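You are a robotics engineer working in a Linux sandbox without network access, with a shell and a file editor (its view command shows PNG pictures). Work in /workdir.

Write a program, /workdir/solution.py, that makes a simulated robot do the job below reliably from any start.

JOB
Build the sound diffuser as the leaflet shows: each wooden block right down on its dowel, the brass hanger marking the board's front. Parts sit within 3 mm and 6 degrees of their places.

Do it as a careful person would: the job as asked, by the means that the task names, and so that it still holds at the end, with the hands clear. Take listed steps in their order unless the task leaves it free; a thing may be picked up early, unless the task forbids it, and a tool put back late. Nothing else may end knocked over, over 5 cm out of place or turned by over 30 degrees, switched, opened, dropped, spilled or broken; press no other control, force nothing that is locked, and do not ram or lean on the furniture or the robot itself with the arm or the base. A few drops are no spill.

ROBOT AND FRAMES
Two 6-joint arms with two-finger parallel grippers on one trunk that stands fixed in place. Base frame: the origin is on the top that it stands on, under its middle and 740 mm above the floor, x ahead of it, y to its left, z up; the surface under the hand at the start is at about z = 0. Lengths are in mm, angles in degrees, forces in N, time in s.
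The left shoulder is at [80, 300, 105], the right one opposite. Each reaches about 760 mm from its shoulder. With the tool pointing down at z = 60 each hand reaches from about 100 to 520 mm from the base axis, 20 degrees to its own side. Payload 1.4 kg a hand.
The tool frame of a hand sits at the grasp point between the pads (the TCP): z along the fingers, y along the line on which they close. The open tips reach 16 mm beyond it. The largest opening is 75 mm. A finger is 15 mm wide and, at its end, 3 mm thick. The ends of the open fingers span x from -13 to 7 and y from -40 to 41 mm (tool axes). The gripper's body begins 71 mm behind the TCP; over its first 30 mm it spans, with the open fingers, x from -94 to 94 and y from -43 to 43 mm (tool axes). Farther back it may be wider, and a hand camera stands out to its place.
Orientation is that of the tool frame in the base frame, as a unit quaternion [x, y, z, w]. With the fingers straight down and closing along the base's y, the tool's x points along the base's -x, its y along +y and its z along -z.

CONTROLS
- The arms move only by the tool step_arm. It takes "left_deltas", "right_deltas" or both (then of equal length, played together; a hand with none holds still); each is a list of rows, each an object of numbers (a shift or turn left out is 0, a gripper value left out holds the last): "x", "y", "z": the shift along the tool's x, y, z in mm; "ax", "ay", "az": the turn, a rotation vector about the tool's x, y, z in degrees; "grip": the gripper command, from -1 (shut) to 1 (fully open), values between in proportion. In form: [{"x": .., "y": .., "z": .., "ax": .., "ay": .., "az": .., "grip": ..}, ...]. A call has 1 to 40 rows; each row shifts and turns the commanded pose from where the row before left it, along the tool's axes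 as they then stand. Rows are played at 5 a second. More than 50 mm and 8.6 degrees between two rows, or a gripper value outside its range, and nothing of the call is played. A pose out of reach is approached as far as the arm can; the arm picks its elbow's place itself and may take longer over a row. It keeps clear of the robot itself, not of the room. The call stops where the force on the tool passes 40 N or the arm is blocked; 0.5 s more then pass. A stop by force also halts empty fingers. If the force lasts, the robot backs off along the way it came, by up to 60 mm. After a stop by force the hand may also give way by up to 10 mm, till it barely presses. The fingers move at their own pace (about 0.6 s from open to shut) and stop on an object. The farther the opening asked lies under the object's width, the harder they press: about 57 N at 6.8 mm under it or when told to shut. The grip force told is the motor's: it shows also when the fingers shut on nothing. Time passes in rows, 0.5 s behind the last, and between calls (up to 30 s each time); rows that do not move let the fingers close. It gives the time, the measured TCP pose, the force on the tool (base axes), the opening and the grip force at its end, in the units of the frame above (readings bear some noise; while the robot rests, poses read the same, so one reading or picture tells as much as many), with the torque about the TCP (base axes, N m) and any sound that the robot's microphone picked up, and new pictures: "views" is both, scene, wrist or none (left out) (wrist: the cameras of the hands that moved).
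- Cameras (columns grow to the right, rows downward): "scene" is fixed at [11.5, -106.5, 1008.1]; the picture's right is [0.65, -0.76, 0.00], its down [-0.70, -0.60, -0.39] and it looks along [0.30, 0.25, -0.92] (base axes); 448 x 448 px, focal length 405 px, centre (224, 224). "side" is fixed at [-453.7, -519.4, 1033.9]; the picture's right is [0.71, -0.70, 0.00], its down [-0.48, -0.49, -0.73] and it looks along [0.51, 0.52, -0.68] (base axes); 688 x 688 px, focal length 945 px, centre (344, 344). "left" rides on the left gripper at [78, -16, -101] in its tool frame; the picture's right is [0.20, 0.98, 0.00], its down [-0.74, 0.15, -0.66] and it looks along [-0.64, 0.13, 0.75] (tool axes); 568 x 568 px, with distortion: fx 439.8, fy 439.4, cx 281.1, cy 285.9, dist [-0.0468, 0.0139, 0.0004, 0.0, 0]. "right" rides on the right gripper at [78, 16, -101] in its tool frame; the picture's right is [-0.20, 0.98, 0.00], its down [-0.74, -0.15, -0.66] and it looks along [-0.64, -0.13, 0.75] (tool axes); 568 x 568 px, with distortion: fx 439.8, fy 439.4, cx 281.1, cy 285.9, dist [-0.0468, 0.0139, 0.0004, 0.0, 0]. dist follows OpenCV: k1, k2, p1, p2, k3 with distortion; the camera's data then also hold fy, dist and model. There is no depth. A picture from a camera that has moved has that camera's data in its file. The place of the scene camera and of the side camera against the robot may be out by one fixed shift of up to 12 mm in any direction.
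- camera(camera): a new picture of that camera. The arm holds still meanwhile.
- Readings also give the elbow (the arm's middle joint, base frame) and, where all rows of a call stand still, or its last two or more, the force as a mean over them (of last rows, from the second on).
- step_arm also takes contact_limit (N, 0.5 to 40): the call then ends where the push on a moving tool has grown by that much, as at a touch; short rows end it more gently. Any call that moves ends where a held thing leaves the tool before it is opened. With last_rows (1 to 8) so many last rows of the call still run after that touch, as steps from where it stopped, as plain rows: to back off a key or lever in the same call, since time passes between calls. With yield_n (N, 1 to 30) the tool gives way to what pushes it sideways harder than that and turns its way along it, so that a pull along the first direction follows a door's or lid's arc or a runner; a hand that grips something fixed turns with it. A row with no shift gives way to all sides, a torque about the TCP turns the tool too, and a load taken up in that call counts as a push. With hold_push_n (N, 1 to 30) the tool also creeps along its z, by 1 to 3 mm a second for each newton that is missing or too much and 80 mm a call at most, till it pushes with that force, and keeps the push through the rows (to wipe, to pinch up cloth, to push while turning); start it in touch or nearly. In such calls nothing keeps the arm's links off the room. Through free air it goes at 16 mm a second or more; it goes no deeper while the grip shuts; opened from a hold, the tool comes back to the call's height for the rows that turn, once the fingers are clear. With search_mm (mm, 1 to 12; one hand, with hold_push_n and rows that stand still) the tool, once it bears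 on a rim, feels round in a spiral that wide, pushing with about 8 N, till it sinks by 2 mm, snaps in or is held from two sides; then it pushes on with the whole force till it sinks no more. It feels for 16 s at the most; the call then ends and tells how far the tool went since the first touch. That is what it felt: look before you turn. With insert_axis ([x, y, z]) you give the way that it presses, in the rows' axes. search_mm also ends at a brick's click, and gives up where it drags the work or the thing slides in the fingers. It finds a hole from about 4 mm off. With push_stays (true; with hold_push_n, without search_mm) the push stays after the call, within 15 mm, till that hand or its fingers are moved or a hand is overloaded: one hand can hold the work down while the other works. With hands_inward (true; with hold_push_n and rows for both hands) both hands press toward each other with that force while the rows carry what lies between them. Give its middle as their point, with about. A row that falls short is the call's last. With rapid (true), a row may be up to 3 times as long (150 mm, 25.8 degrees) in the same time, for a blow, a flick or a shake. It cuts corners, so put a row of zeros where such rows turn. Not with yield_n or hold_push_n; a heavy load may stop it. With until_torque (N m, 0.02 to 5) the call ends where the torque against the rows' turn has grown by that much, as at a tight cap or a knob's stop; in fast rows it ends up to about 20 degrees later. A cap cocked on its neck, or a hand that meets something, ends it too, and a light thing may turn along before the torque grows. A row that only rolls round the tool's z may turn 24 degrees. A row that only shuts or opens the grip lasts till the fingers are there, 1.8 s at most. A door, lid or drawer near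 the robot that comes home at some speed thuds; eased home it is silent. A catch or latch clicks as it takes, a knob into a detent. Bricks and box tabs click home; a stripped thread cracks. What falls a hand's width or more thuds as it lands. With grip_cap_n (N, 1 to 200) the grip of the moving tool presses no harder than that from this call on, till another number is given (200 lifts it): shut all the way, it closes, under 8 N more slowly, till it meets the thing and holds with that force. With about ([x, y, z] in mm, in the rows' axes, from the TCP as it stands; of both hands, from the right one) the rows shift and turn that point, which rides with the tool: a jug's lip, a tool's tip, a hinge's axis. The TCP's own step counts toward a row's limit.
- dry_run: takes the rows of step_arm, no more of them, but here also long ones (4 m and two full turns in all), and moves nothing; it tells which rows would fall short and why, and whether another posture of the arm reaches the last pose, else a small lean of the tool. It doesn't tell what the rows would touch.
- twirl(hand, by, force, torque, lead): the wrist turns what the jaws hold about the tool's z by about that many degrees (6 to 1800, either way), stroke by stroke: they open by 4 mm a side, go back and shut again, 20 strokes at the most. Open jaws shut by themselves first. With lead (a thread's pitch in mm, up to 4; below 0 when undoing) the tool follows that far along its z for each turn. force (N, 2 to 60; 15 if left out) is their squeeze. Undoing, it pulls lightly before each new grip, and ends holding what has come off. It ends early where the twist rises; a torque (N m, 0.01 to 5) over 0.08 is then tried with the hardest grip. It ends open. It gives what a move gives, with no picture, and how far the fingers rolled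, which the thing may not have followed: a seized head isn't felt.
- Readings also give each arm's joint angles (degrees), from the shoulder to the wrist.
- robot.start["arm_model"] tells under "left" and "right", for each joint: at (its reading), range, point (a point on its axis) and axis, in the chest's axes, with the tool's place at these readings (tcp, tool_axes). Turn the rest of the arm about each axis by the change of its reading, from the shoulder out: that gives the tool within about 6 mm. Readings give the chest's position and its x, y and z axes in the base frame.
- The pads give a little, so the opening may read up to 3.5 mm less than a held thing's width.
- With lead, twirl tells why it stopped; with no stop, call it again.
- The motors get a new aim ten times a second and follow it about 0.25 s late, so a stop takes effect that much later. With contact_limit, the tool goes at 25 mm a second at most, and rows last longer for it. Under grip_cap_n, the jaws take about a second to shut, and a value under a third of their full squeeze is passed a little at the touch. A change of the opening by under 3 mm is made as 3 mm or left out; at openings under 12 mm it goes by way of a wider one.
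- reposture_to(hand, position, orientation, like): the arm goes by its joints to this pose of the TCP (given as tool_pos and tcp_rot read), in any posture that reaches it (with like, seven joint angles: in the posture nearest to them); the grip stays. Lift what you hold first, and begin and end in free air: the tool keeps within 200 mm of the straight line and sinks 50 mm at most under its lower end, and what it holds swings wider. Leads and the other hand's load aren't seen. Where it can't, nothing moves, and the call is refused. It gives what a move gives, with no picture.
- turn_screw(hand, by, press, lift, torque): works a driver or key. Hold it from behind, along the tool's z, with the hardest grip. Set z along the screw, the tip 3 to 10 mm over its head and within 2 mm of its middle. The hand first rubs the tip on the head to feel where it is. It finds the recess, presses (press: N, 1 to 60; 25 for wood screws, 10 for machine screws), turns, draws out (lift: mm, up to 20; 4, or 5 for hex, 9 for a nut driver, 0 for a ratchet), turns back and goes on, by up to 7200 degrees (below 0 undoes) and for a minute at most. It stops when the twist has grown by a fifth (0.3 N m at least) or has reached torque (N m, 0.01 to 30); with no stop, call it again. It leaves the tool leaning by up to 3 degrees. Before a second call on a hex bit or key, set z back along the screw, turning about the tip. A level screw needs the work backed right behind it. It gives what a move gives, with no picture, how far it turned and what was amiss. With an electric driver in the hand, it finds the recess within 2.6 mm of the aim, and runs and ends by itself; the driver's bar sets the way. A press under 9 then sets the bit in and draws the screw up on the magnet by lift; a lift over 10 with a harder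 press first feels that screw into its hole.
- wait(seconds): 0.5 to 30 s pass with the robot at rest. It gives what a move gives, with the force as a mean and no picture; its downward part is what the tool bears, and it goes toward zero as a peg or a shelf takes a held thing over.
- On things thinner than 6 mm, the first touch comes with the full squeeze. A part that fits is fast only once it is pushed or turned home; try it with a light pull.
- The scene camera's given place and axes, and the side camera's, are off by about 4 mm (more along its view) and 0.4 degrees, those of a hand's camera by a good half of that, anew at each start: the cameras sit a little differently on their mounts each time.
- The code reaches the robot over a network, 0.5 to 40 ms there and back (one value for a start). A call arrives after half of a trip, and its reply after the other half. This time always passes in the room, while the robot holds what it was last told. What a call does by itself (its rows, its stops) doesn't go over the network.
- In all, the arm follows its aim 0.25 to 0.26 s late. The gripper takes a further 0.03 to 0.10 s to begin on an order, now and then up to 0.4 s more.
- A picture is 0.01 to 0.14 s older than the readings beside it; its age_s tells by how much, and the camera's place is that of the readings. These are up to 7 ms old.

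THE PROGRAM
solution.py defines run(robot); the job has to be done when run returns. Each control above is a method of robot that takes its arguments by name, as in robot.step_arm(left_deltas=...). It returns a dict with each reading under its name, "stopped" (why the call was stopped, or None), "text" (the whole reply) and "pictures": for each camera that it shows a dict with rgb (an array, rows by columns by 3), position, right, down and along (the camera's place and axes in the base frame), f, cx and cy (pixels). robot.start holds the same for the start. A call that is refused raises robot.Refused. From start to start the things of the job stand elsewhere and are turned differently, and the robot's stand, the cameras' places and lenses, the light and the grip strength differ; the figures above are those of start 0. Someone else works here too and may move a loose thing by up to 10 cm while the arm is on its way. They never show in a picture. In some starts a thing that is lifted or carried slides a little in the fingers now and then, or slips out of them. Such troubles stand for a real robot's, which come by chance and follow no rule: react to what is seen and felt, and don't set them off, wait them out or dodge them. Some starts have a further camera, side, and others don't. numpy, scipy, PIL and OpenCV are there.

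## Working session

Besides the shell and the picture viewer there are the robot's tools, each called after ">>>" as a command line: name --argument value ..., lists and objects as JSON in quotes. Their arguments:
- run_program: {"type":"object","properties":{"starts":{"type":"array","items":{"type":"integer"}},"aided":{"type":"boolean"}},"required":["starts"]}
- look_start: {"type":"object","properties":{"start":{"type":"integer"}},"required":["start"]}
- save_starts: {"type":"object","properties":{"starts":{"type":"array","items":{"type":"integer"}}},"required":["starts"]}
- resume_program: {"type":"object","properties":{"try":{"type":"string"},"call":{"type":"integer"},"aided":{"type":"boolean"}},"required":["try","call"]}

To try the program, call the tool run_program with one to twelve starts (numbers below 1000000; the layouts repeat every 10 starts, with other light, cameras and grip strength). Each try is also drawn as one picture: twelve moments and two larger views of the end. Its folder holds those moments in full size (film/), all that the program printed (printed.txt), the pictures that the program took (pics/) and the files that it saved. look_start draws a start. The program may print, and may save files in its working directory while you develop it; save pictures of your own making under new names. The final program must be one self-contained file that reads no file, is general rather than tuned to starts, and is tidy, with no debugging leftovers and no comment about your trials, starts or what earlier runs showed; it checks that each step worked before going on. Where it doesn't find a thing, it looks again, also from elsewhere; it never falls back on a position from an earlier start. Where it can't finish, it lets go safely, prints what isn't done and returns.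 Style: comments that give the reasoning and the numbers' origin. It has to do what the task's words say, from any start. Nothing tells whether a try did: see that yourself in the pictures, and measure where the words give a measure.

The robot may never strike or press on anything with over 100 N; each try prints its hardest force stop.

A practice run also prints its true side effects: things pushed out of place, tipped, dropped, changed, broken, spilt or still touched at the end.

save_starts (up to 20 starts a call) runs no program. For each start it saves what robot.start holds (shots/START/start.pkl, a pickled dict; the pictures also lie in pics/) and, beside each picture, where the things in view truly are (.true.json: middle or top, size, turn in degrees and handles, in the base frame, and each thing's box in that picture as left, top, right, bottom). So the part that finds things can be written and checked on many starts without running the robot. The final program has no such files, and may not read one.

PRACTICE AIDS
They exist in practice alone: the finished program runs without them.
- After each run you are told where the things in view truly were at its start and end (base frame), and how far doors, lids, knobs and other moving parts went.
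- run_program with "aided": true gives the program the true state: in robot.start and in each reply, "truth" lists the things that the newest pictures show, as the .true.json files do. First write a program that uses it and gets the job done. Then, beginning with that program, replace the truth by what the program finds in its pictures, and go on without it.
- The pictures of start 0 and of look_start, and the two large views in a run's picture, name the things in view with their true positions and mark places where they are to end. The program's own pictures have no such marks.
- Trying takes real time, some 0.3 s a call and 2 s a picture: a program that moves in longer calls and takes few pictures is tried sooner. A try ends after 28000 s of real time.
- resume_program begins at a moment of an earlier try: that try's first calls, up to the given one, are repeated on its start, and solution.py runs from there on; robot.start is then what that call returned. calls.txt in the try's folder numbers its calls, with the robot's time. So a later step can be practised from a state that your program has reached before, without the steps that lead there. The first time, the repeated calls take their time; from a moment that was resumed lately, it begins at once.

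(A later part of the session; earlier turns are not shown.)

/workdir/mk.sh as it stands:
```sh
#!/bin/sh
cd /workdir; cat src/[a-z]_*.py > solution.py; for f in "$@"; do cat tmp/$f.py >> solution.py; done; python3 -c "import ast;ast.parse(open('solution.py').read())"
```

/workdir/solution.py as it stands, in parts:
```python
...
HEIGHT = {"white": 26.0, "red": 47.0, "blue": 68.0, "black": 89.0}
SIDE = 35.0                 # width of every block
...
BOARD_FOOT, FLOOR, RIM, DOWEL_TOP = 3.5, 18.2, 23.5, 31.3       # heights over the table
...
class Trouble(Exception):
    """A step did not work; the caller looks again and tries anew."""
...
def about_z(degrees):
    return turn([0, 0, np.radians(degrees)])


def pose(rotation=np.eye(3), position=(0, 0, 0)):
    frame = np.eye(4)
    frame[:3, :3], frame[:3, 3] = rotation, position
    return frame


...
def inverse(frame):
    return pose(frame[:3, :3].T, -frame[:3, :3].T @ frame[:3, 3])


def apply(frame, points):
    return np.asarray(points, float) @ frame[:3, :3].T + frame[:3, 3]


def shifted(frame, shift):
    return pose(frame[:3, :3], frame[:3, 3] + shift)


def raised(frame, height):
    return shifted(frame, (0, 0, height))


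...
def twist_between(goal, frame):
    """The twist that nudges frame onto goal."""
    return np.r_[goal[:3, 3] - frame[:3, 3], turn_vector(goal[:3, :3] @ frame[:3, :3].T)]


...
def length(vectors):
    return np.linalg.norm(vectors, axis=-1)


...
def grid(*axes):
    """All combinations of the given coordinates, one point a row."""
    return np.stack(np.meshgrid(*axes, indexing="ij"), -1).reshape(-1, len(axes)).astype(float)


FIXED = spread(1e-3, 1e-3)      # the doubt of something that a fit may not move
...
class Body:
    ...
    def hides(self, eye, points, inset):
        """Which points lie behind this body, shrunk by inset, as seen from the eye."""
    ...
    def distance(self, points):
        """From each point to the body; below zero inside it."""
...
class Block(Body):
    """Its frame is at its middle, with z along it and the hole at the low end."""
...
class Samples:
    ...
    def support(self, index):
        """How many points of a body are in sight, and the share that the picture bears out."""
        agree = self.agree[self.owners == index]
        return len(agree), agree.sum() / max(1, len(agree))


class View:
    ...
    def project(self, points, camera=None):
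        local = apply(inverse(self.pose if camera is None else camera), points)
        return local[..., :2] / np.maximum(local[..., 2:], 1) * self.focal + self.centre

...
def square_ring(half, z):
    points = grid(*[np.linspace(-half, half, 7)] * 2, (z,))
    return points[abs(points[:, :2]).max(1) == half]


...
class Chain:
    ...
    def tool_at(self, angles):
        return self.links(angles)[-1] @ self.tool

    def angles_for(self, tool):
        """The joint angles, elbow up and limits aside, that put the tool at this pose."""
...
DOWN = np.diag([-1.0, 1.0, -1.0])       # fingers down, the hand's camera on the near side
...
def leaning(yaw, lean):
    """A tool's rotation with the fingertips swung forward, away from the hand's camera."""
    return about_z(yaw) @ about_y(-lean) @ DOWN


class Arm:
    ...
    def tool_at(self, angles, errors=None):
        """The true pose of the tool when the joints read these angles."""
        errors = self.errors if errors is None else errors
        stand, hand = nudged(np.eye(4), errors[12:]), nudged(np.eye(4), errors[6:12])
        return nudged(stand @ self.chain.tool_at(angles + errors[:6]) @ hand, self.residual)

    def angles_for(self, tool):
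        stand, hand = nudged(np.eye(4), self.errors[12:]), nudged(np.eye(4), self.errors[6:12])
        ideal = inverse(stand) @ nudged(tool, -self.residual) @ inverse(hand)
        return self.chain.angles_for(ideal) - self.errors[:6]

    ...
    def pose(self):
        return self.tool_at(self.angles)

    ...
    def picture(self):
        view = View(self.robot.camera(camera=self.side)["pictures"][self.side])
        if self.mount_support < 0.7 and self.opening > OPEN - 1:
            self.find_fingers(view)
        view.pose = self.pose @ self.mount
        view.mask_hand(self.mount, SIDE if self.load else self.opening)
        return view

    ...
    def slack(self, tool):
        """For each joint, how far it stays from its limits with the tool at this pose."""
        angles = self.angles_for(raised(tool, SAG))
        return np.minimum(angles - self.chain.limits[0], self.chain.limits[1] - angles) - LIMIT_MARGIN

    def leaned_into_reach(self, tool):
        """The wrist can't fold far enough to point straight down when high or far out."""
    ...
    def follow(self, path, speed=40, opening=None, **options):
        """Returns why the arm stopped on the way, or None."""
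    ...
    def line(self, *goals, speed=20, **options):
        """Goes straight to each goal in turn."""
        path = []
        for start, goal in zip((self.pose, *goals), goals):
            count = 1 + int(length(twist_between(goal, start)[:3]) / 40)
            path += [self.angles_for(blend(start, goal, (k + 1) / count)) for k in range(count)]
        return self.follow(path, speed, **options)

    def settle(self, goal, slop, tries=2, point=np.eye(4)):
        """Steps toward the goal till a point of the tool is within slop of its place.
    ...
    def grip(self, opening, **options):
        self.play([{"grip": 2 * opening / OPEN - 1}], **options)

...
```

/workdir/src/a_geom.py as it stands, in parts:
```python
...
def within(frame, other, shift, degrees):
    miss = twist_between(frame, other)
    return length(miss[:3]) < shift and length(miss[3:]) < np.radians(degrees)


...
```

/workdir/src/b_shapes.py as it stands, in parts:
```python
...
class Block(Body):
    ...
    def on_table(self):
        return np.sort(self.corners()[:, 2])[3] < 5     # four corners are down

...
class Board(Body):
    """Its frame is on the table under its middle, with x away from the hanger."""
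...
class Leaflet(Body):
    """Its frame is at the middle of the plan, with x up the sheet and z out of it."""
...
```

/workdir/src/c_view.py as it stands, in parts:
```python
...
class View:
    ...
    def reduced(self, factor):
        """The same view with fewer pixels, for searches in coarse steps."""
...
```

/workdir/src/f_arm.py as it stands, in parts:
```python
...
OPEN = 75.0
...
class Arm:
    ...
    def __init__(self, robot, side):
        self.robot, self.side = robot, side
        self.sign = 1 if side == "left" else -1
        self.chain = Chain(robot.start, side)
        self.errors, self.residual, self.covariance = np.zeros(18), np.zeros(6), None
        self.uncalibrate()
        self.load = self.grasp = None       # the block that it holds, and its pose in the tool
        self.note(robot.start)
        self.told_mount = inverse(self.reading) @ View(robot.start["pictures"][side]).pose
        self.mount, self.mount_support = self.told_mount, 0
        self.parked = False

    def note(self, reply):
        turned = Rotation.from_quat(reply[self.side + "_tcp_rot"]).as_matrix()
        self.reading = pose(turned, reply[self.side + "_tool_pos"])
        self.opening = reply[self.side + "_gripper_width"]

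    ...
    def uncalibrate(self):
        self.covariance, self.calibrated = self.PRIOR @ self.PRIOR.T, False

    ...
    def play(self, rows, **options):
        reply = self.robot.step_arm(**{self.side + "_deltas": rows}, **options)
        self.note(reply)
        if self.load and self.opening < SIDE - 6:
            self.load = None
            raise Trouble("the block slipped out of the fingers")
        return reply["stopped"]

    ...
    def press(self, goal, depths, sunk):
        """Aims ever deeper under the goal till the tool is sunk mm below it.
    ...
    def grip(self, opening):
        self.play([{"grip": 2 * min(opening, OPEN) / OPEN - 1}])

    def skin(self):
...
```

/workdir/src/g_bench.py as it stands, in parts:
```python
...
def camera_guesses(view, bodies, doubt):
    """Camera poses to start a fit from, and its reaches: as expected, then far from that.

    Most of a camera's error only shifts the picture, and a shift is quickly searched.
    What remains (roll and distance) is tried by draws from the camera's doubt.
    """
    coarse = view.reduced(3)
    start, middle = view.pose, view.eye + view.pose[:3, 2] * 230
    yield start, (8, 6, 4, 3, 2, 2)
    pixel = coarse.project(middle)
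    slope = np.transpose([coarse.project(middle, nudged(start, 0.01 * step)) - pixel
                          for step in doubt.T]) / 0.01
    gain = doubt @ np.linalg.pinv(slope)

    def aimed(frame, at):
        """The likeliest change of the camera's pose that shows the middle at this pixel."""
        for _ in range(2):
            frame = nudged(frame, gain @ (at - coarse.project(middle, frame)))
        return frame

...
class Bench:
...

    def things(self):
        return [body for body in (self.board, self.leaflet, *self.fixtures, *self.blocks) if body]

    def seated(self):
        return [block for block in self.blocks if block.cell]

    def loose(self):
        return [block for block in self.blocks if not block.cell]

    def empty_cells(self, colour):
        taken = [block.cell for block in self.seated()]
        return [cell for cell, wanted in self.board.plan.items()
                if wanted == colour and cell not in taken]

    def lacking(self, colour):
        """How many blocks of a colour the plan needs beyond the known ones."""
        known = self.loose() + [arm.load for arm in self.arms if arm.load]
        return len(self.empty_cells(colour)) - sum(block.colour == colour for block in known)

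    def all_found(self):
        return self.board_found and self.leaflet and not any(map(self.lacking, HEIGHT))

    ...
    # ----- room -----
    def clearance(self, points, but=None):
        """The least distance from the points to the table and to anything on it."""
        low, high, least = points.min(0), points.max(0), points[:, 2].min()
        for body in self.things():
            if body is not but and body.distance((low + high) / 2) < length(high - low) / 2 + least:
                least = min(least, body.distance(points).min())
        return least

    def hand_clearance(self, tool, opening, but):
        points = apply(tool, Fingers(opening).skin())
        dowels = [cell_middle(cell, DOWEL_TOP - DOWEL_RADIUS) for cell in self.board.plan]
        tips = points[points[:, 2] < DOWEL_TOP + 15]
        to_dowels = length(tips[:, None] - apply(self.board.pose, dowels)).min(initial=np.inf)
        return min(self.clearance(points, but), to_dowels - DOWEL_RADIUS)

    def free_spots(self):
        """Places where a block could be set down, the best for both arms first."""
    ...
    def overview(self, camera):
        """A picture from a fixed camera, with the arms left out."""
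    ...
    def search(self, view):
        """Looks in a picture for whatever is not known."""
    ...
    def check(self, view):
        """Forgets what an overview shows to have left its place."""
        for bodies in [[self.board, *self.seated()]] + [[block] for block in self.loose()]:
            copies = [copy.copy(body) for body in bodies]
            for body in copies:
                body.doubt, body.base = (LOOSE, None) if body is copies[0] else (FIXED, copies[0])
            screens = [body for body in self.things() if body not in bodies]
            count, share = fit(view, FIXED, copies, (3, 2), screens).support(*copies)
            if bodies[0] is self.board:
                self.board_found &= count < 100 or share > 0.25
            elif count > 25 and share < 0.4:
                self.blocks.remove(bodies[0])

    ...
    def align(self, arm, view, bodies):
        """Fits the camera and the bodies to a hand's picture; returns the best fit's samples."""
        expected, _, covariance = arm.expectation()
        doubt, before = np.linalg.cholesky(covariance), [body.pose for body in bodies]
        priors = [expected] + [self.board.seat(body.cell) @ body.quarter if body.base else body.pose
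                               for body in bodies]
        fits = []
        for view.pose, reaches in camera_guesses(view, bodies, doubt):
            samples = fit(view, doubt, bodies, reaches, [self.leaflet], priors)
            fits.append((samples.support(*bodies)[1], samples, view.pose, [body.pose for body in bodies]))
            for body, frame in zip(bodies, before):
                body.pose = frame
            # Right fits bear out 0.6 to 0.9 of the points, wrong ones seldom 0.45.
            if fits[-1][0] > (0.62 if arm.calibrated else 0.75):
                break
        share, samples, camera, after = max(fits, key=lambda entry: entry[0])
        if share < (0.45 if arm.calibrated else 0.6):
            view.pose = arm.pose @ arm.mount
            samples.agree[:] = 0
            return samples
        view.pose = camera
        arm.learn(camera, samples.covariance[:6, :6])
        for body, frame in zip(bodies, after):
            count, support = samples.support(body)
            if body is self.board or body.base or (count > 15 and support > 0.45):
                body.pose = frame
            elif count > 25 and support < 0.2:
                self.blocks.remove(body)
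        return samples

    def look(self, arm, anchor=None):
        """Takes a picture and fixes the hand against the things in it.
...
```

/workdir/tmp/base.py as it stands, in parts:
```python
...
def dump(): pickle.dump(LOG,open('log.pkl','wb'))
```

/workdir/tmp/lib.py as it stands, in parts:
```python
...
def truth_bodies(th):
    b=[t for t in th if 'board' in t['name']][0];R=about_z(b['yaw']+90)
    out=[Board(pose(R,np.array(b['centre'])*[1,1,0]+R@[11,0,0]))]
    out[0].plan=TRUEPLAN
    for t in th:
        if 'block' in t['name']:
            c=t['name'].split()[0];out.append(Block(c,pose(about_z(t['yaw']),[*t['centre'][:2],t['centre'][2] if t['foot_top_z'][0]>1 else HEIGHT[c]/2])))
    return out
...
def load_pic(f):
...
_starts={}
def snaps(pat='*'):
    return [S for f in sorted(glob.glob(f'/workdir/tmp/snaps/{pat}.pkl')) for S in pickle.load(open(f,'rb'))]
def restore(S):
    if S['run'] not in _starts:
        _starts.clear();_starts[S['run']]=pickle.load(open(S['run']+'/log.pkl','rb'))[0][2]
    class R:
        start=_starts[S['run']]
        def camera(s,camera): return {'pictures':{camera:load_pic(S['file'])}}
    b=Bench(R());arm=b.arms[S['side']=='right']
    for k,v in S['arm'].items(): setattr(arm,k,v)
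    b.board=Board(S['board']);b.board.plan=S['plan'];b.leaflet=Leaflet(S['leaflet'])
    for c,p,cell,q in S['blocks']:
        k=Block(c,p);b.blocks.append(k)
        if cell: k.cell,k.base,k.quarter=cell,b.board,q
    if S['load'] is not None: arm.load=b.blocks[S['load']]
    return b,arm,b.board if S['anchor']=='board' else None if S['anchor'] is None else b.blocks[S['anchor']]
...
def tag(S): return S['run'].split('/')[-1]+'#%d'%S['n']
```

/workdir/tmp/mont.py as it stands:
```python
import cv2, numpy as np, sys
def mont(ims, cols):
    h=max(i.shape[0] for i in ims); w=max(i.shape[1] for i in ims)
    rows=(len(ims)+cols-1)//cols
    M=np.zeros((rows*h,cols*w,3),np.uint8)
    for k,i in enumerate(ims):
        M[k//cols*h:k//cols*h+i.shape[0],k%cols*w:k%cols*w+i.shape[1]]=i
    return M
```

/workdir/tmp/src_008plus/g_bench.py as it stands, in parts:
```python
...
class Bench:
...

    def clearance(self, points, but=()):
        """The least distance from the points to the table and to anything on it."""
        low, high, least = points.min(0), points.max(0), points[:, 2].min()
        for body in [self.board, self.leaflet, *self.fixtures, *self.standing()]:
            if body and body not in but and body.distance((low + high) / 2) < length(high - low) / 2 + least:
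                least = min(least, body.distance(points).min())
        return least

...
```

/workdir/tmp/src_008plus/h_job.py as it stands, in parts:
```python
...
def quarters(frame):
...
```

```bash
cd /workdir; python3 - <<'E'
def sub(f,a,b,n=1):
    s=open(f).read(); assert s.count(a)>=1,(f,a); open(f,'w').write(s.replace(a,b) if n==0 else s.replace(a,b,n))
f='src/g_bench.py'
sub(f,'''    coarse = view.reduced(3)
    start, middle = view.pose, view.eye + view.pose[:3, 2] * 230
    yield start, (8, 6, 4, 3, 2, 2)
    pixel = coarse.project(middle)
''','''    start, middle = view.pose, view.eye + view.pose[:3, 2] * 230
    yield start, (8, 6, 4, 3, 2, 2)
    coarse = view.reduced(3)
    pixel = coarse.project(middle, start)
''')
sub(f,'''        for view.pose, reaches in camera_guesses(view, bodies, doubt):
            samples = fit(view, doubt, bodies, reaches, [self.leaflet], priors)
''','''        for start, reaches in camera_guesses(view, bodies, doubt):
            view.pose = start
            samples = fit(view, doubt, bodies, reaches, self.things(but=bodies), priors)
''')
sub(f,'''    def things(self):
        return [body for body in (self.board, self.leaflet, *self.fixtures, *self.blocks) if body]
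''','''    def things(self, but=()):
        return [body for body in (self.board, self.leaflet, *self.fixtures, *self.blocks)
                if body and body not in but]
''')
sub(f,'''            screens = [body for body in self.things() if body not in bodies]
            count, share = fit(view, FIXED, copies, (3, 2), screens).support(*copies)
''','''            count, share = fit(view, FIXED, copies, (3, 2), self.things(but=bodies)).support(*copies)
''')
sub(f,'''    def clearance(self, points, but=None):''','''    def clearance(self, points, but=()):''')
sub(f,'''        for body in self.things():
            if body is not but and body.distance(''','''        for body in self.things(but):
            if body.distance(''')
E
cat > src/h_plan.py <<'E'

# --------------------------------------------------------------------------------------
# Choosing the next move
# --------------------------------------------------------------------------------------
APPROACH_OPENING, RELEASE_OPENING = SIDE + 15, SIDE + 11
PAD_MIDDLE = np.array([-3.0, 0.0, 8.0])     # in the tool's frame
TIP = grid((-5, 6.5), (0,), (15.5,))        # the corners of a finger's end
LEANS, DEPTHS = (-16, -8, 0, 8, 16, 24, 32, 42), (16, 26, 36)
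HOVER = 20.0                # the gap at which the hand stops to look, over a block or the table
DOWEL = DOWEL_TOP - FLOOR

# One end of a move: the block's pose there, how far the hand rises straight from it, the
# fingers' opening, and the block that is taken or the cell that is filled.
Stop = namedtuple("Stop", "frame lift opening block cell ease", defaults=(None, None, 0))
Move = namedtuple("Move", "merit arm grasp source target")


def grasp_on(height, lean, depth):
    """The tool's pose in a block's frame, with the tips depth under the block's top."""
    rotation = leaning(0, lean)
    z = height / 2 - depth - (TIP @ rotation.T)[:, 2].min()
    return pose(rotation, (-(rotation @ PAD_MIDDLE)[0], 0, z))


class Planner:
    def __init__(self, bench):
        self.bench = bench
        self.failures = []      # (arm, tool pose) at which something went wrong
        self.least_room = 0

    def neighbours(self, cell):
        return [block for block in self.bench.seated()
                if abs(np.subtract(block.cell, cell)).max() == 1]

    def levels(self, cell):
        """The heights over the floor at which a block going into this cell meets something."""
        return sorted({block.height for block in self.neighbours(cell)} | {DOWEL}, reverse=True)

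    def ease(self, arm, tool, stop):
        """How comfortably the hand works at this pose and straight above it; None if not."""
        if any(arm.slack(frame).min() < 0 for frame in (raised(tool, stop.lift), tool)):
            return None
        room = self.bench.hand_clearance(tool, stop.opening, [stop.block])
        if room < self.least_room:
            return None
        ease = min(room, 12) + min(np.degrees(arm.slack(raised(tool, stop.lift)).min()), 8) / 3
        if stop.block:          # the hand's camera has to see the block before it is taken
            eye = apply(raised(tool, stop.lift), arm.mount[:3, 3])
            hidden = [other.hides(eye, stop.block.corners(), 0) for other in self.bench.blocks
                      if other is not stop.block]
            ease -= 12 * np.any(hidden, axis=0).mean()
        # Where something went wrong before, another hand or another turn of it may do better.
        return ease - 5 * sum(arm is other and within(raised(failed, tool[2, 3] - failed[2, 3]), tool, 25, 20)
                              for other, failed in self.failures)

    def best_stop(self, arm, grasp, stops):
        """The stop, turned by the quarter that suits this grasp best; None if none does."""
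        options = [stop._replace(frame=frame, ease=self.ease(arm, frame @ grasp, stop))
                   for stop in stops for frame in quarters(stop.frame)]
        return max((stop for stop in options if stop.ease is not None),
                   key=lambda stop: stop.ease, default=None)

    def best_move(self, blocks, targets):
        """The easiest way to take one of these blocks of a kind to one of the targets."""
        moves, height = [], blocks[0].height
        depths = [depth for depth in DEPTHS if depth < height - 8]
        for arm, lean, depth in itertools.product(self.bench.arms, LEANS, depths):
            grasp = grasp_on(height, lean, depth)
            sources = [Stop(block.pose, depth + HOVER, APPROACH_OPENING, block) for block in blocks]
            source = self.best_stop(arm, grasp, sources)
            target = source and self.best_stop(arm, grasp, targets)
            if target:      # a deep and nearly upright grasp holds a block best
                merit = source.ease + target.ease + 0.15 * depth - 0.01 * (lean - 6) ** 2
                moves.append(Move(merit, arm, grasp, source, target))
        return max(moves, key=lambda move: move.merit, default=None)

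    @staticmethod
    def stand(block, spot):
        """The stop that stands a block on a spot of the table."""
        return Stop(pose(position=spot + (0, 0, block.height / 2)), HOVER, RELEASE_OPENING)

    def to_table(self, block, spots):
        moves = (self.best_move([block], [self.stand(block, spot)]) for spot in spots)
        return next(filter(None, moves), None)

    def options(self, colour):
        """Moves that bring a block of this colour nearer to its place, the most direct first."""
        bench = self.bench
        spots = bench.free_spots()[:10]
        strays = [block for block in bench.loose() if not block.on_table()]
        if strays:              # these are in the way of everything else
            yield from (self.to_table(block, spots) for block in strays)
            return
        blocks = [block for block in bench.loose() if block.colour == colour]
        if not blocks:
            raise Trouble(f"no {colour} block is found")
        seats = [Stop(bench.board.seat(cell), self.levels(cell)[0] + 8, RELEASE_OPENING, cell=cell)
                 for cell in bench.empty_cells(colour)]
        yield self.best_move(blocks, seats)

        # No grasp suits both a block and its place: hand it over by way of the table.
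        for spot in spots:
            stand = self.stand(blocks[0], spot)
            if self.best_move([Block(colour, stand.frame)], seats):
                yield self.best_move(blocks, [stand])

        # The blocks or their places are hemmed in: move a neighbour out of the hand's way.
        def gap(place):
            return min(length((frame[:3, 3] - place)[:2])
                       for frame in [block.pose for block in blocks] + [seat.frame for seat in seats])

        for other in sorted(bench.loose(), key=lambda block: gap(block.pose[:3, 3])):
            if other not in blocks and gap(other.pose[:3, 3]) < 120:
                yield self.to_table(other, [spot for spot in bench.free_spots() if gap(spot) > 130][:6])

    def next_move(self, colour):
        # The hand is placed to about 2 mm, so less room than 5 is a last resort.
        for room in (5, 2.5):
            self.least_room = room
            move = next(filter(None, self.options(colour)), None)
            if move:
                return move
        raise Trouble(f"no {colour} block can be taken to its place")

    def berth(self, block, cell, level):
        """The sideways shift that gives the neighbours' tops at this level the widest berth.

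        It may bring the block against a taller neighbour, whose side then guides it.
        """
        seat = self.bench.board.seat(cell)
        shifts = grid(*[np.linspace(-3, 3, 13)] * 2, (0,)) @ seat[:3, :3].T
        outline = apply(seat, square_ring(SIDE / 2, -block.height / 2 + level - 3))
        merit = -0.25 * length(shifts)
        for other in self.neighbours(cell):
            gap = other.distance(shifts[:, None] + outline).min(1)
            if other.height > level:
                merit += 3 * np.minimum(gap - 0.2, 0)
            elif other.height == level:
                merit += np.minimum(gap, 3.5)
        return shifts[merit.argmax()] * (level > DOWEL)
E
git mv 2>/dev/null; rm src/h_job.py; cat > src/i_job.py <<'E'

# --------------------------------------------------------------------------------------
# Doing the job
# --------------------------------------------------------------------------------------
TOUCH = 18.0                # N; the joints' friction alone reads as up to 15
NUDGES = np.array([(0, 0, 0), (0, 0, 0), (1, 0, 0), (-1, 0, 0), (0, 1, 0), (0, -1, 0)])
MOST_STEPS, MOST_TROUBLES = 90, 25      # an undisturbed build takes about 20 steps


class Job:
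    def __init__(self, robot):
        self.robot, self.bench = robot, Bench(robot)
        self.arms, self.planner = self.bench.arms, Planner(self.bench)
        self.active = None      # the arm that is at work

    # ----- getting about -----
    def ceiling(self):
        """The height of the tallest thing that the hands may pass over."""
        tops = [block.corners()[:, 2].max() for block in self.bench.blocks]
        # A block whose place is not known may be on the board, on its dowel's top at worst.
        return max(tops + [HEIGHT["black"] + DOWEL_TOP * (not self.bench.all_found())])

    def travel(self, arm, goal, opening=None):
        """Up over everything, across by the joints, and down to the goal."""
        skin = arm.skin()

        def room(angles):
            return self.bench.clearance(apply(arm.tool_at(angles), skin))

        def climb(tool, floor):
            poses = [tool]
            while (lack := floor - apply(poses[-1], skin)[:, 2].min()) > 1:
                poses.append(arm.leaned_into_reach(raised(poses[-1], min(20, lack))))
            return [arm.angles_for(tool) for tool in poses]

        # If the trunk or the leaflet is in the direct way, go by the middle of the arm's reach.
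        middle = pose(leaning(-20 * arm.sign, 5), (300, 200 * arm.sign, 150))
        for detours, margin in itertools.product(([], [middle]), (14, 29, 44)):
            floor = self.ceiling() + margin
            up, down = climb(arm.pose, floor), climb(goal, floor)[::-1]
            corners = [up[-1], *[climb(tool, floor)[-1] for tool in detours], down[0]]
            across = [angles for first, last in zip(corners, corners[1:]) for angles in
                      np.linspace(first, last, 2 + int(abs(last - first).max() / 0.08))[1:]]
            if min(map(room, across)) > min(10, room(up[-1]), room(down[0])) - 1:
                break
        else:
            raise Trouble("there is no free way")
        arm.parked = False
        stopped = arm.follow([*up, *across, *down[1:]], opening=opening)
        if stopped:
            raise Trouble(f"the arm was {stopped}")

    def park(self, arm):
        """Out to its own side, clear of the other arm and of the fixed camera's sight."""
        if not arm.parked:
            self.travel(arm, pose(leaning(25 * arm.sign, 5), (280, 400 * arm.sign, 155)))
            arm.parked = True

    def take_turn(self, arm):
        """Only one arm is over the work at a time."""
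        for other in self.arms:
            if other is not arm:
                self.park(other)
        self.active = arm

    def look_down_on(self, arm, place, yaw, lean, height):
        """Brings a place on the table to the middle of the hand's picture."""
        back = about_z(yaw * arm.sign) @ (40 + 2.2 * lean, 0, 0)
        position = np.append((place - back)[:2], self.ceiling() + height)
        self.travel(arm, arm.leaned_into_reach(pose(leaning(yaw * arm.sign, lean), position)))

    # ----- finding and calibrating -----
    def views(self):
        """Pictures of the table from one place after another."""
        for arm in self.arms:
            self.park(arm)
        scene = self.bench.overview("scene")
        self.bench.check(scene)
        yield scene
        if "side" in self.robot.start["pictures"]:
            yield self.bench.overview("side")
        for arm in self.arms:
            self.take_turn(arm)
            for x, y, yaw in ((330, 60, -45), (450, 120, -20), (200, 120, -60), (380, 300, 0)):
                self.look_down_on(arm, np.array([x, y * arm.sign, 0]), yaw, 15, 70)
                yield self.bench.look(arm)

    def survey(self):
        for view in self.views():
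            self.bench.search(view)
            if self.bench.all_found():
                return
        if not (self.bench.board_found and self.bench.leaflet):
            raise Trouble("the board or the leaflet is not found")

    def calibrate(self, arm):
        """Looks at the board with the hand turned three ways; more if a look fails."""
        self.take_turn(arm)
        good = 0
        for yaw, lean, height in ((-45, 10, 60), (0, 10, 45), (-90, 5, 45),
                                  (-25, 20, 70), (-65, 15, 50), (20, 5, 55)):
            self.look_down_on(arm, self.bench.board.pose[:3, 3], yaw, lean, height)
            try:
                self.bench.look(arm, self.bench.board)
            except Trouble:
                continue
            arm.calibrated, good = True, good + 1
            if good == 3:
                return
        arm.uncalibrate()
        raise Trouble(f"the {arm.side} hand does not see the board")

    # ----- handling -----
    def pick(self, arm, grasp, source):
        bench, block = self.bench, source.block
        block.pose, known = source.frame, len(bench.blocks)
        self.travel(arm, raised(block.pose @ grasp, source.lift), APPROACH_OPENING)
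        for _ in range(3):
            bench.look(arm, block)
            goal = block.pose @ grasp
            if block.cell or within(raised(goal, source.lift), arm.pose, 10, 5):
                break
            arm.line(raised(goal, source.lift))
        bench.check(bench.overview("scene"))
        if block.cell or len(bench.blocks) < known or not bench.board_found:
            raise Trouble("things are not as they were")   # a moved one may be in the hand's way

        arm.settle(raised(goal, source.lift - HOVER + 6), 2.5)
        if arm.line(goal, contact_limit=TOUCH) or not arm.settle(goal, 1.5, 4):
            raise Trouble("the fingers met something on the way down")
        bench.blocks.remove(block)
        arm.grip(0)
        if abs(arm.opening - SIDE + 1) > 3:     # the pads give by about 1 mm
            raise Trouble("the fingers did not close on the block")
        arm.load, arm.grasp = block, inverse(arm.pose) @ block.pose
        arm.grasp[1, 3] = 0                     # the fingers have centred it

    def withdraw(self, arm):
        """Slowly straight up, if the hand or its load is down among the seated blocks."""
        points = apply(arm.pose, arm.skin())
        tops = [block.corners()[:, 2].max() for block in self.bench.seated()
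                if block.distance(points).min() < 5]
        if self.bench.board.distance(points).min() < DOWEL:
            tops.append(DOWEL_TOP)
        if tops and max(tops) + 8 > points[:, 2].min():
            arm.line(raised(arm.pose, max(tops) + 8 - points[:, 2].min()), speed=10)

    def release(self, arm, frame):
        """Lets go of the block, which is at this pose, and checks that it stays there."""
        block, arm.load = arm.load, None
        block.pose = frame
        self.bench.blocks.append(block)
        arm.grip(RELEASE_OPENING)
        tips = apply(arm.pose, TIP)[:, 2].min()
        arm.line(raised(arm.pose, block.corners()[:, 2].max() + 15 - tips))
        self.bench.look(arm, block)

    def set_down(self, arm, frame):
        self.withdraw(arm)
        self.travel(arm, raised(frame, HOVER) @ inverse(arm.grasp))
        self.bench.look(arm)
        arm.settle(raised(frame, 5) @ inverse(arm.grasp), 3)
        arm.press(frame @ inverse(arm.grasp), (4, 12), -1.5)
        self.release(arm, shifted(frame, twist_between(arm.pose @ arm.grasp, frame)[:3] * (1, 1, 0)))

    def seat(self, arm, cell, frame):
        """Lowers the block past each neighbour's top and the dowel's tip, and presses it home."""
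        bench, block, board = self.bench, arm.load, self.bench.board
        quarter = inverse(board.seat(cell)) @ frame
        to_foot = pose(position=(0, 0, -block.height / 2))

        def tool_for(level, above, nudge=0):
            shift = self.planner.berth(block, cell, level) + nudge + (0, 0, level + above)
            return shifted(board.seat(cell) @ quarter, shift) @ inverse(arm.grasp)

        def line_up(level, nudge):
            # The hole's chamfer takes up about 1.5 mm.
            arm.settle(tool_for(level, 5, nudge), 0.8 if level == DOWEL else 1.2, 3, arm.grasp @ to_foot)

        levels = self.planner.levels(cell)
        self.travel(arm, tool_for(levels[0], 14))
        bench.look(arm, board)
        seen_from = arm.pose[2, 3]
        for level in levels:
            for attempt, nudge in enumerate(NUDGES):
                line_up(level, nudge)
                if attempt or seen_from - arm.pose[2, 3] > 25:      # errors grow with the way
                    bench.look(arm, board)
                    seen_from = arm.pose[2, 3]
                    line_up(level, nudge)
                if arm.press(tool_for(level, 0, nudge), (8, 14), 3):
                    break
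            else:
                raise Trouble("the block does not go in")
        arm.press(tool_for(0, 0), (5, 12, 20), -0.8)
        if (arm.pose @ arm.grasp)[2, 3] - board.seat(cell)[2, 3] > 3:
            raise Trouble("the block does not go right down")
        self.release(arm, board.seat(cell) @ quarter)

    def put_aside(self, arm):
        """Stands the held block on the table, so that it can be taken anew."""
        self.planner.least_room = 2.5
        for spot in self.bench.free_spots():
            stop = self.planner.best_stop(arm, inverse(arm.grasp), [Planner.stand(arm.load, spot)])
            if stop:
                return self.set_down(arm, stop.frame)
        raise Trouble("there is no room to put the block down")

    def free_hands(self):
        """Ends whatever a trouble broke off: nothing held, and the hands out of the work."""
        for arm in self.arms:
            if arm.load:
                self.put_aside(arm)
            elif arm.opening < RELEASE_OPENING - 2:
                arm.grip(APPROACH_OPENING)
            elif not arm.parked:
                self.withdraw(arm)
            self.park(arm)

    # ----- the whole job -----
    def step(self, troubled):
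        """Does the next thing that is needed; returns whether the job is done."""
        bench = self.bench
        if troubled:
            self.free_hands()
        colour = next((colour for colour in HEIGHT if bench.empty_cells(colour)), None)
        if troubled or not colour or not bench.all_found():
            self.survey()
            colour = next((colour for colour in HEIGHT if bench.empty_cells(colour)), None)
            if not colour:
                return True
        for arm in self.arms:
            if not arm.calibrated:
                self.calibrate(arm)
        move = self.planner.next_move(colour)
        self.take_turn(move.arm)
        self.pick(move.arm, move.grasp, move.source)
        if move.target.cell:
            self.seat(move.arm, move.target.cell, move.target.frame)
        else:
            self.set_down(move.arm, move.target.frame)
        return False

    def build(self):
        in_a_row, troubles = 0, 0
        for _ in range(MOST_STEPS):
            try:
                if self.step(in_a_row > 0):
                    return
                in_a_row = 0
            except (Trouble, self.robot.Refused) as trouble:
                print("Looking again:", trouble)
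                in_a_row, troubles = in_a_row + 1, troubles + 1
                if troubles == MOST_TROUBLES:
                    return
                if self.active:
                    self.planner.failures.append((self.active, self.active.pose))
                    if in_a_row % 4 == 0:       # the fault may lie in what the arm has learnt
                        self.active.uncalibrate()

    def finish(self):
        """Leaves the hands empty and clear, and says what is not done."""
        for _ in range(3):
            try:
                self.free_hands()
                break
            except (Trouble, self.robot.Refused) as trouble:
                print("Clearing the hands:", trouble)
        missing = [f"{len(self.bench.empty_cells(colour))} {colour}" for colour in HEIGHT
                   if self.bench.empty_cells(colour)]
        if not self.bench.board.plan:
            print("Not done: the leaflet could not be read, so no block was placed.")
        elif missing:
            print("Not done: blocks still to be placed:", ", ".join(missing))
        else:
            print("Done: every block is on its dowel.")


def run(robot):
    job = Job(robot)
    try:
        job.build()
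    finally:
        job.finish()
E
cat > tmp/dev.py <<'E'

# ======== development hooks ========
import pickle, time, traceback, os
np.set_printoptions(precision=1, suppress=True, linewidth=200)
LOG = []; FITS = []; STATES = []; NOTES = []
def deg(t): return t * [1, 1, 1, 57.3, 57.3, 57.3]
def draw(view, S, z=1):
    im = cv2.resize((255*(view.rgb[..., ::-1].clip(0, 255)/255)**.7).astype(np.uint8), None, fx=z, fy=z, interpolation=cv2.INTER_CUBIC)
    for c in cv2.findContours(cv2.resize(view.clear, None, fx=z, fy=z, interpolation=0), cv2.RETR_LIST, cv2.CHAIN_APPROX_SIMPLE)[0]: cv2.polylines(im, [c], True, (255, 128, 0), 1)
    for s in S:
        for u, g in zip(s.pixels, s.agree):
            cv2.circle(im, tuple((((u+.5)*z-.5)*16).round().astype(int)), int(14*z), (0, 255, 0) if g > .4 else (0, 0, 255) if g < .1 else (0, 255, 255), -1, cv2.LINE_AA, 4)
    return im
_print = print; OUT = open('trace.txt', 'w')
def trace(*a): _print(*a, file=OUT, flush=True)
def print(*a, **k): trace('>>>', *a); _print('#%d' % (len(LOG) - 1), *a)
class Spy:
    def __init__(s, robot): s.r = robot; s.start = robot.start; s.Refused = robot.Refused; s.n = 0; s.truth = robot.start.get('truth'); LOG.append(('start', {}, robot.start))
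    def __getattr__(s, name):
        def call(**kw):
            s.n += 1; r = getattr(s.r, name)(**kw); LOG.append((name, kw, {k: v for k, v in r.items() if k != 'pictures'}))
            if r.get('truth'): s.truth = r['truth']
            if name == 'step_arm':
                for side in ('left', 'right'):
                    if side + '_deltas' in kw:
                        extra = [k for k, v in r.items() if not k.startswith(('left_', 'right_', 'chest', 'stopped')) and k not in ('text', 'time', 'truth', 'pictures') and 'joints allow' not in k]
                        trace('  #%d t%.1f %s n%d' % (s.n, r['time'], side[0], len(kw[side + '_deltas'])), np.array(r[side + '_tool_pos']), 'F', np.array(r[side + '_contact_force']), 'w', r[side + '_gripper_width'], {k: v for k, v in kw.items() if 'deltas' not in k} or '', (r['stopped'] or '')[:70], extra or '')
            return r
        return call
def wrap(cls, name):
    def deco(f):
        old = getattr(cls, name); setattr(cls, name, lambda self, *a, **k: f(old, self, *a, **k))
    return deco
_fit = fit
def fit(view, *a, **k):
    s = _fit(view, *a, **k); FITS.append(s); return s
def state(b, kind, arm=None, anchor=None):
    STATES.append(dict(n=b.robot.n, kind=kind, side=arm and arm.side, anchor='board' if anchor is b.board else None if anchor is None else b.blocks.index(anchor),
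        arms=[dict({k: copy.deepcopy(getattr(a, k)) for k in ('errors', 'covariance', 'residual', 'reading', 'opening', 'grasp', 'mount', 'mount_support', 'calibrated')}, load=a.load and a.load.colour) for a in b.arms],
        board=b.board.pose.copy(), found=b.board_found, plan=b.board.plan, leaflet=b.leaflet and b.leaflet.pose.copy(), blocks=[(k.colour, k.pose.copy(), k.cell, k.quarter) for k in b.blocks]))
def name(b): return b.colour + str(b.cell or b.pose[:3, 3].round())
@wrap(Bench, 'align')
def _(old, self, arm, view, bodies):
    load = [s for s in FITS if s.bodies == [arm.load]]; FITS.clear(); p = arm.pose; S = old(self, arm, view, bodies); self.last = S
    load = sorted(load, key=lambda s: -s.support(arm.load)[1])[:1]
    trace('  #%d look %d %.2f fits %d' % (self.robot.n, *S.support(*bodies), len(FITS)), 'jump', deg(twist_between(arm.pose, p)),
          *(('load %d %.2f' % load[0].support(arm.load), deg(twist_between(arm.grasp, pose(DOWN)))) if load else ()), *['LOST ' + name(b) for b in bodies[1:] if b not in self.blocks])
    cv2.imwrite('look%03d.jpg' % self.robot.n, draw(view, [S] + load)); FITS.clear(); return S
@wrap(Bench, 'look')
def _(old, self, arm, anchor=None):
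    state(self, 'look', arm, anchor); FITS.clear(); was = anchor and anchor.pose
    try: return old(self, arm, anchor)
    finally:
        if isinstance(anchor, Block): trace('     anchor', name(anchor), '%d %.2f' % self.last.support(anchor), deg(twist_between(anchor.pose, was)))
@wrap(Bench, 'check')
def _(old, self, view):
    state(self, 'check'); FITS.clear(); was = list(self.blocks); old(self, view)
    trace('  #%d check' % self.robot.n, ' '.join('%s%d/%.2f' % (getattr(s.bodies[0], 'colour', 'B__')[2], *s.support(*s.bodies)) for s in FITS), *['LOST ' + name(b) for b in was if b not in self.blocks], '' if self.board_found else 'NO BOARD')
    cv2.imwrite('look%03d.jpg' % self.robot.n, draw(view, FITS, 2))
@wrap(Bench, 'search')
def _(old, self, view):
    state(self, 'search'); was = list(self.blocks); t = time.process_time(); old(self, view)
    trace('  #%d search %.1fs' % (self.robot.n, time.process_time() - t), [name(b) + ('' if b.pose[2, 2] > .9 else 'L') for b in self.blocks if b not in was], 'all' if self.all_found() else 'LACKING')
@wrap(Arm, 'press')
def _(old, self, goal, depths, sunk):
    before = twist_between(self.pose, goal); r = old(self, goal, depths, sunk); trace('     press', depths, r, deg(before), deg(twist_between(self.pose, goal))); return r
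@wrap(Planner, 'next_move')
def _(old, self, colour):
    state(self.bench, 'plan'); t = time.process_time(); m = old(self, colour)
    trace('MOVE', name(m.source.block), m.arm.side, 'lean %.0f lift %.0f ease %.0f %.0f' % (np.degrees(np.arctan2(m.grasp[0, 2], -m.grasp[2, 2])), m.source.lift, m.source.ease, m.target.ease), m.target.cell or m.target.frame[:3, 3], 'cpu %.1f' % (time.process_time() - t)); return m
_run = run
def run(robot):
    try: _run(Spy(robot))
    except Exception: print(traceback.format_exc())
    finally: pickle.dump(LOG, open('log.pkl', 'wb')); pickle.dump(STATES, open('states.pkl', 'wb'))
E
./mk.sh dev; python3 -m pyflakes solution.py 2>&1 | head; python3 --version
```

```text
python3.13: No module named pyflakes
Python 3.13.15
```

```bash
cd /workdir; python3 - <<'E'
def sub(f,a,b,n=1):
    s=open(f).read(); assert s.count(a)>=1,(f,a); open(f,'w').write(s.replace(a,b) if n==0 else s.replace(a,b,n))
f='src/f_arm.py'
sub(f,'''        self.play([{"grip": 2 * min(opening, OPEN) / OPEN - 1}])
''','''        self.shut = opening == 0
        self.play([{"grip": 2 * min(opening, OPEN) / OPEN - 1}])
''')
sub(f,'''        self.parked = False
''','''        self.parked = self.shut = False
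''')
f='src/i_job.py'
sub(f,'''            elif arm.opening < RELEASE_OPENING - 2:
                arm.grip(APPROACH_OPENING)
            elif not arm.parked:
                self.withdraw(arm)
            self.park(arm)
''','''            elif arm.shut:
                arm.grip(arm.opening + 12)
            self.withdraw(arm)
            self.park(arm)
''')
f='tmp/lib.py'
s=open(f).read()
a=s.index('def restore(S):');b=s.index('def deg(t)')
s=s[:a]+'''def start_of(run):
    if run not in _starts:
        _starts.clear();_starts[run]=pickle.load(open(run+'/log.pkl','rb'))[0][2]
    return _starts[run]
def states(pat,kind=None):
    out=[]
    for d in sorted(glob.glob(f'/workdir/runs/{pat}')):
        fs={}
        calls=[k for k,(n,_,_) in enumerate(pickle.load(open(d+'/log.pkl','rb'))) if n=='camera']
        q=sorted([f for f in glob.glob(d+'/pics/*.png') if '/000_' not in f],key=lambda f:int(f.split('/')[-1].split('_')[0]))
        fs=dict(zip(calls,q))
        for S in pickle.load(open(d+'/states.pkl','rb')):
            S['run']=d;S['n']+=S['kind']=='look';S['file']=fs.get(S['n'])
            if kind in (None,S['kind']): out.append(S)
    return out
def restore(S):
    class R:
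        start=start_of(S['run'])
        def camera(s,camera): return {'pictures':{camera:load_pic(S['file'])}}
    b=Bench(R());arm=b.arms[S['side']=='right']
    b.board=Board(S['board']);b.board.plan=S['plan'];b.leaflet=S['leaflet'] is not None and Leaflet(S['leaflet']) or None;b.board_found=S.get('found',True)
    for c,p,cell,q in S['blocks']:
        k=Block(c,p);b.blocks.append(k)
        if cell: k.cell,k.base,k.quarter=cell,b.board,q
    anchor=b.board if S['anchor']=='board' else None if S['anchor'] is None else b.blocks[S['anchor']]
    if 'arms' in S:
        for a,d in zip(b.arms,S['arms']):
            for k,v in d.items(): setattr(a,k,v)
            if a.load: a.load=Block(a.load,a.pose@a.grasp)
    else:
        for k,v in S['arm'].items(): setattr(arm,k,v)
        if S['load'] is not None: arm.load=b.blocks.pop(S['load'])
    return b,arm,anchor
'''+s[b:]
open(f,'w').write(s)
E
cat > tmp/t22.py <<'E'
# post-release checks on old snaps
from lib import *
res=[]
for pat in sys.argv[1:]:
  SS=snaps(pat)
  for P,S in zip(SS,SS[1:]):
    if P['run']!=S['run'] or P['load'] is None or S['load'] is not None or S['anchor']!='board': continue
    b,arm,anchor=restore(S);k=b.blocks[P['load']]
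    if not k.cell: continue
    seat=k.pose;k.cell=k.base=None;al=b.align;got=[]
    b.align=lambda *a:(got.append(al(*a)),got[0])[1];b.search=lambda v:None
    cell=S['blocks'][P['load']][2]
    try: b.look(arm,k)
    except Trouble as e: pass
    m=deg(twist_between(k.pose,b.board.seat(cell)@S['blocks'][P['load']][3]));c,s=got[0].support(k)
    res.append([c,s,length(m[:3]),length(m[3:]),*m])
    if not k.cell or s<.6: print(tag(S),k.colour,c,round(s,2),m,k.cell)
r=np.array(res);print(len(r));print(np.percentile(r,[0,5,50,95,100],axis=0))
E
cat > tmp/t23.py <<'E'
# whole survey on the first parked scene picture of each run
from lib import *
for d in sorted(glob.glob('/workdir/runs/'+sys.argv[1])):
    L=pickle.load(open(d+'/log.pkl','rb'));f=sorted(glob.glob(d+'/pics/*scene.png'))[1]
    class R:
        start=L[0][2]
        def camera(s,camera): return {'pictures':{camera:load_pic(f)}}
    b=Bench(R())
    for a in b.arms: a.note(L[2][2])
    t=time.time();v=b.overview('scene');b.search(v)
    T=truth_bodies(L[3][2]['truth']);e=twist_between(b.board.pose,T[0].pose)
    err=[min(length(k.pose[:2,3]-e[:2]-x.pose[:2,3]) for x in T[1:] if x.colour==k.colour) for k in b.blocks]
    n=len(b.blocks);b.check(v)
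    print(d[-10:],bool(b.all_found()),n,len(T)-1,'%.1fs'%(time.time()-t),'maxerr %.1f'%max(err),[b.lacking(c) for c in HEIGHT])
    if d.endswith(sys.argv[2]): cv2.imwrite('a.png',draw(v,[fit(v,FIXED,[b.board]+b.blocks,(2,))],2))
E
cd tmp; rm -f a.png; export OMP_NUM_THREADS=1; (python3 t22.py '00*' > o1 2>&1 &) ; python3 t23.py '00[78]*' t15; sleep 45; cat o1
```

```text
007_start1 True 14 14 6.9s maxerr 1.9 [0, 0, 0, 0]
007_start2 True 14 14 5.6s maxerr 1.4 [0, 0, 0, 0]
007_start3 True 14 14 5.4s maxerr 1.2 [0, 0, 0, 0]
007_start4 True 14 14 6.6s maxerr 2.3 [0, 0, 0, 0]
008_start0 True 14 14 6.3s maxerr 2.3 [0, 0, 0, 0]
08_start10 True 14 14 6.1s maxerr 1.9 [0, 0, 0, 0]
08_start11 True 14 14 7.2s maxerr 1.0 [0, 0, 0, 0]
08_start12 True 14 14 7.2s maxerr 3.2 [0, 0, 0, 0]
08_start13 True 14 14 7.4s maxerr 2.4 [0, 0, 0, 0]
08_start14 True 14 14 8.0s maxerr 2.2 [0, 0, 0, 0]
08_start15 True 14 14 8.0s maxerr 5.0 [0, 0, 0, 0]
008_start5 True 14 14 7.5s maxerr 3.4 [0, 0, 0, 0]
008_start6 True 14 14 7.0s maxerr 1.8 [0, 0, 0, 0]
008_start7 True 14 14 7.0s maxerr 2.2 [0, 0, 0, 0]
008_start8 True 14 14 5.5s maxerr 2.2 [0, 0, 0, 0]
008_start9 True 14 14 9.4s maxerr 2.0 [0, 0, 0, 0]
153
[[42.    0.7   0.1   0.16 -1.5  -2.16 -0.92 -0.79 -1.05 -1.25]
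 [42.    0.78  0.21  0.47 -0.74 -0.73 -0.46 -0.56 -0.82 -0.44]
 [54.    0.89  0.47  0.82 -0.06  0.02 -0.03  0.08  0.1   0.08]
 [81.    0.96  1.11  1.27  0.39  0.53  0.58  1.11  1.02  0.61]
 [96.    0.97  2.24  1.37  0.6   0.85  1.16  1.22  1.28  1.01]]
```

```bash
cd /workdir; python3 - <<'E'
def sub(f,a,b,n=1):
    s=open(f).read(); assert s.count(a)>=1,(f,a); open(f,'w').write(s.replace(a,b) if n==0 else s.replace(a,b,n))
sub('src/i_job.py','''        quarter = inverse(board.seat(cell)) @ frame
''','''        quarter = next(quarter for quarter in quarters(np.eye(4))
                       if within(board.seat(cell) @ quarter, frame, np.inf, 45))
''')
E
cat > tmp/t20.py <<'E'
from lib import *
res=[]
SS=snaps(sys.argv[1])
for S in SS[int(sys.argv[2])::int(sys.argv[3])]:
    b,arm,anchor=restore(S);al=b.align;got=[];n=len(b.blocks);was=list(b.blocks)
    b.align=lambda *a:(got.append(al(*a)),got[0])[1];b.search=lambda v:None;msg=''
    try: b.look(arm,anchor)
    except Trouble as e: msg=str(e)
    s=got[0];lost=[(k.colour,k.pose[:2,3],s.support(k)) for k in was if k not in b.blocks]
    d=deg(twist_between(arm.pose,S['after'])) if S['ok'] else np.zeros(6)
    if bool(msg)==S['ok'] or lost or length(d[:3])>2: print(tag(S),S['ok'],msg,'%d %.2f'%s.support(*s.bodies),lost,d)
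print(len(SS))
E
cd tmp; export OMP_NUM_THREADS=1; (python3 t20.py '00*' 0 2 > o1 2>&1 &) ; python3 t20.py '00*' 1 2; sleep 20; cat o1
```

```text
008_start12#40 False the white block is not where it was 341 0.68 [('white', array([263.35, 228.31]), (66, np.float64(0.13743684679507492)))] [0. 0. 0. 0. 0. 0.]
008_start12#284 True  625 0.76 [] [-5.07  6.89  3.51 -3.89 -1.58 -1.11]
008_start12#307 True the black block is not where it was 620 0.69 [('black', array([213.51,  -6.64]), (103, np.float64(0.28565499602041844)))] [ 0.05  0.32  0.2   0.01  0.05 -0.04]
008_start13#110 True the red block is not where it was 618 0.65 [('red', array([ 316.65, -145.98]), (61, np.float64(0.3399119370715211)))] [-9.71  0.64 -0.51  0.09 -0.17  0.79]
008_start15#68 False the white block is not where it was 503 0.82 [('white', array([306.76, 191.53]), (0, np.float64(0.0)))] [0. 0. 0. 0. 0. 0.]
008_start5#5 True  802 0.87 [] [-35.96  -0.02   0.63   0.17   0.22  -0.08]
008_start5#17 False the white block is not where it was 308 0.00 [('white', array([190.06, 131.67]), (52, np.float64(0.0)))] [0. 0. 0. 0. 0. 0.]
008_start5#29 False the white block is not where it was 306 0.00 [('white', array([190.06, 131.67]), (52, np.float64(0.0)))] [0. 0. 0. 0. 0. 0.]
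008_start6#11 False  735 0.80 [] [0. 0. 0. 0. 0. 0.]
008_start6#23 False  759 0.81 [] [0. 0. 0. 0. 0. 0.]
008_start7#320 True  623 0.71 [] [ 1.24 -6.99  1.43 -0.29 -0.26 -1.02]
008_start7#325 True the black block is not where it was 699 0.67 [('black', array([211.47,   9.16]), (111, np.float64(0.18003154691676335)))] [-0.23 -7.58 -0.29 -0.52  0.1  -0.79]
742
```

View /workdir/tmp/a.png

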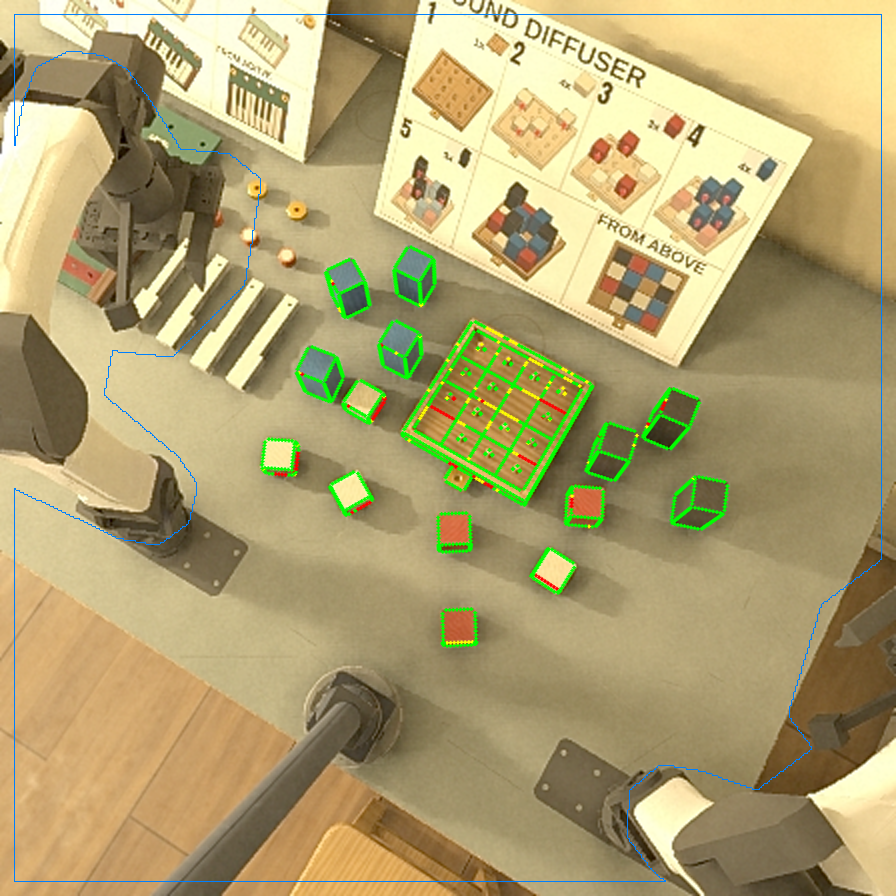

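```bash
cd /workdir; ./mk.sh dev
```

```text
(no output)
```

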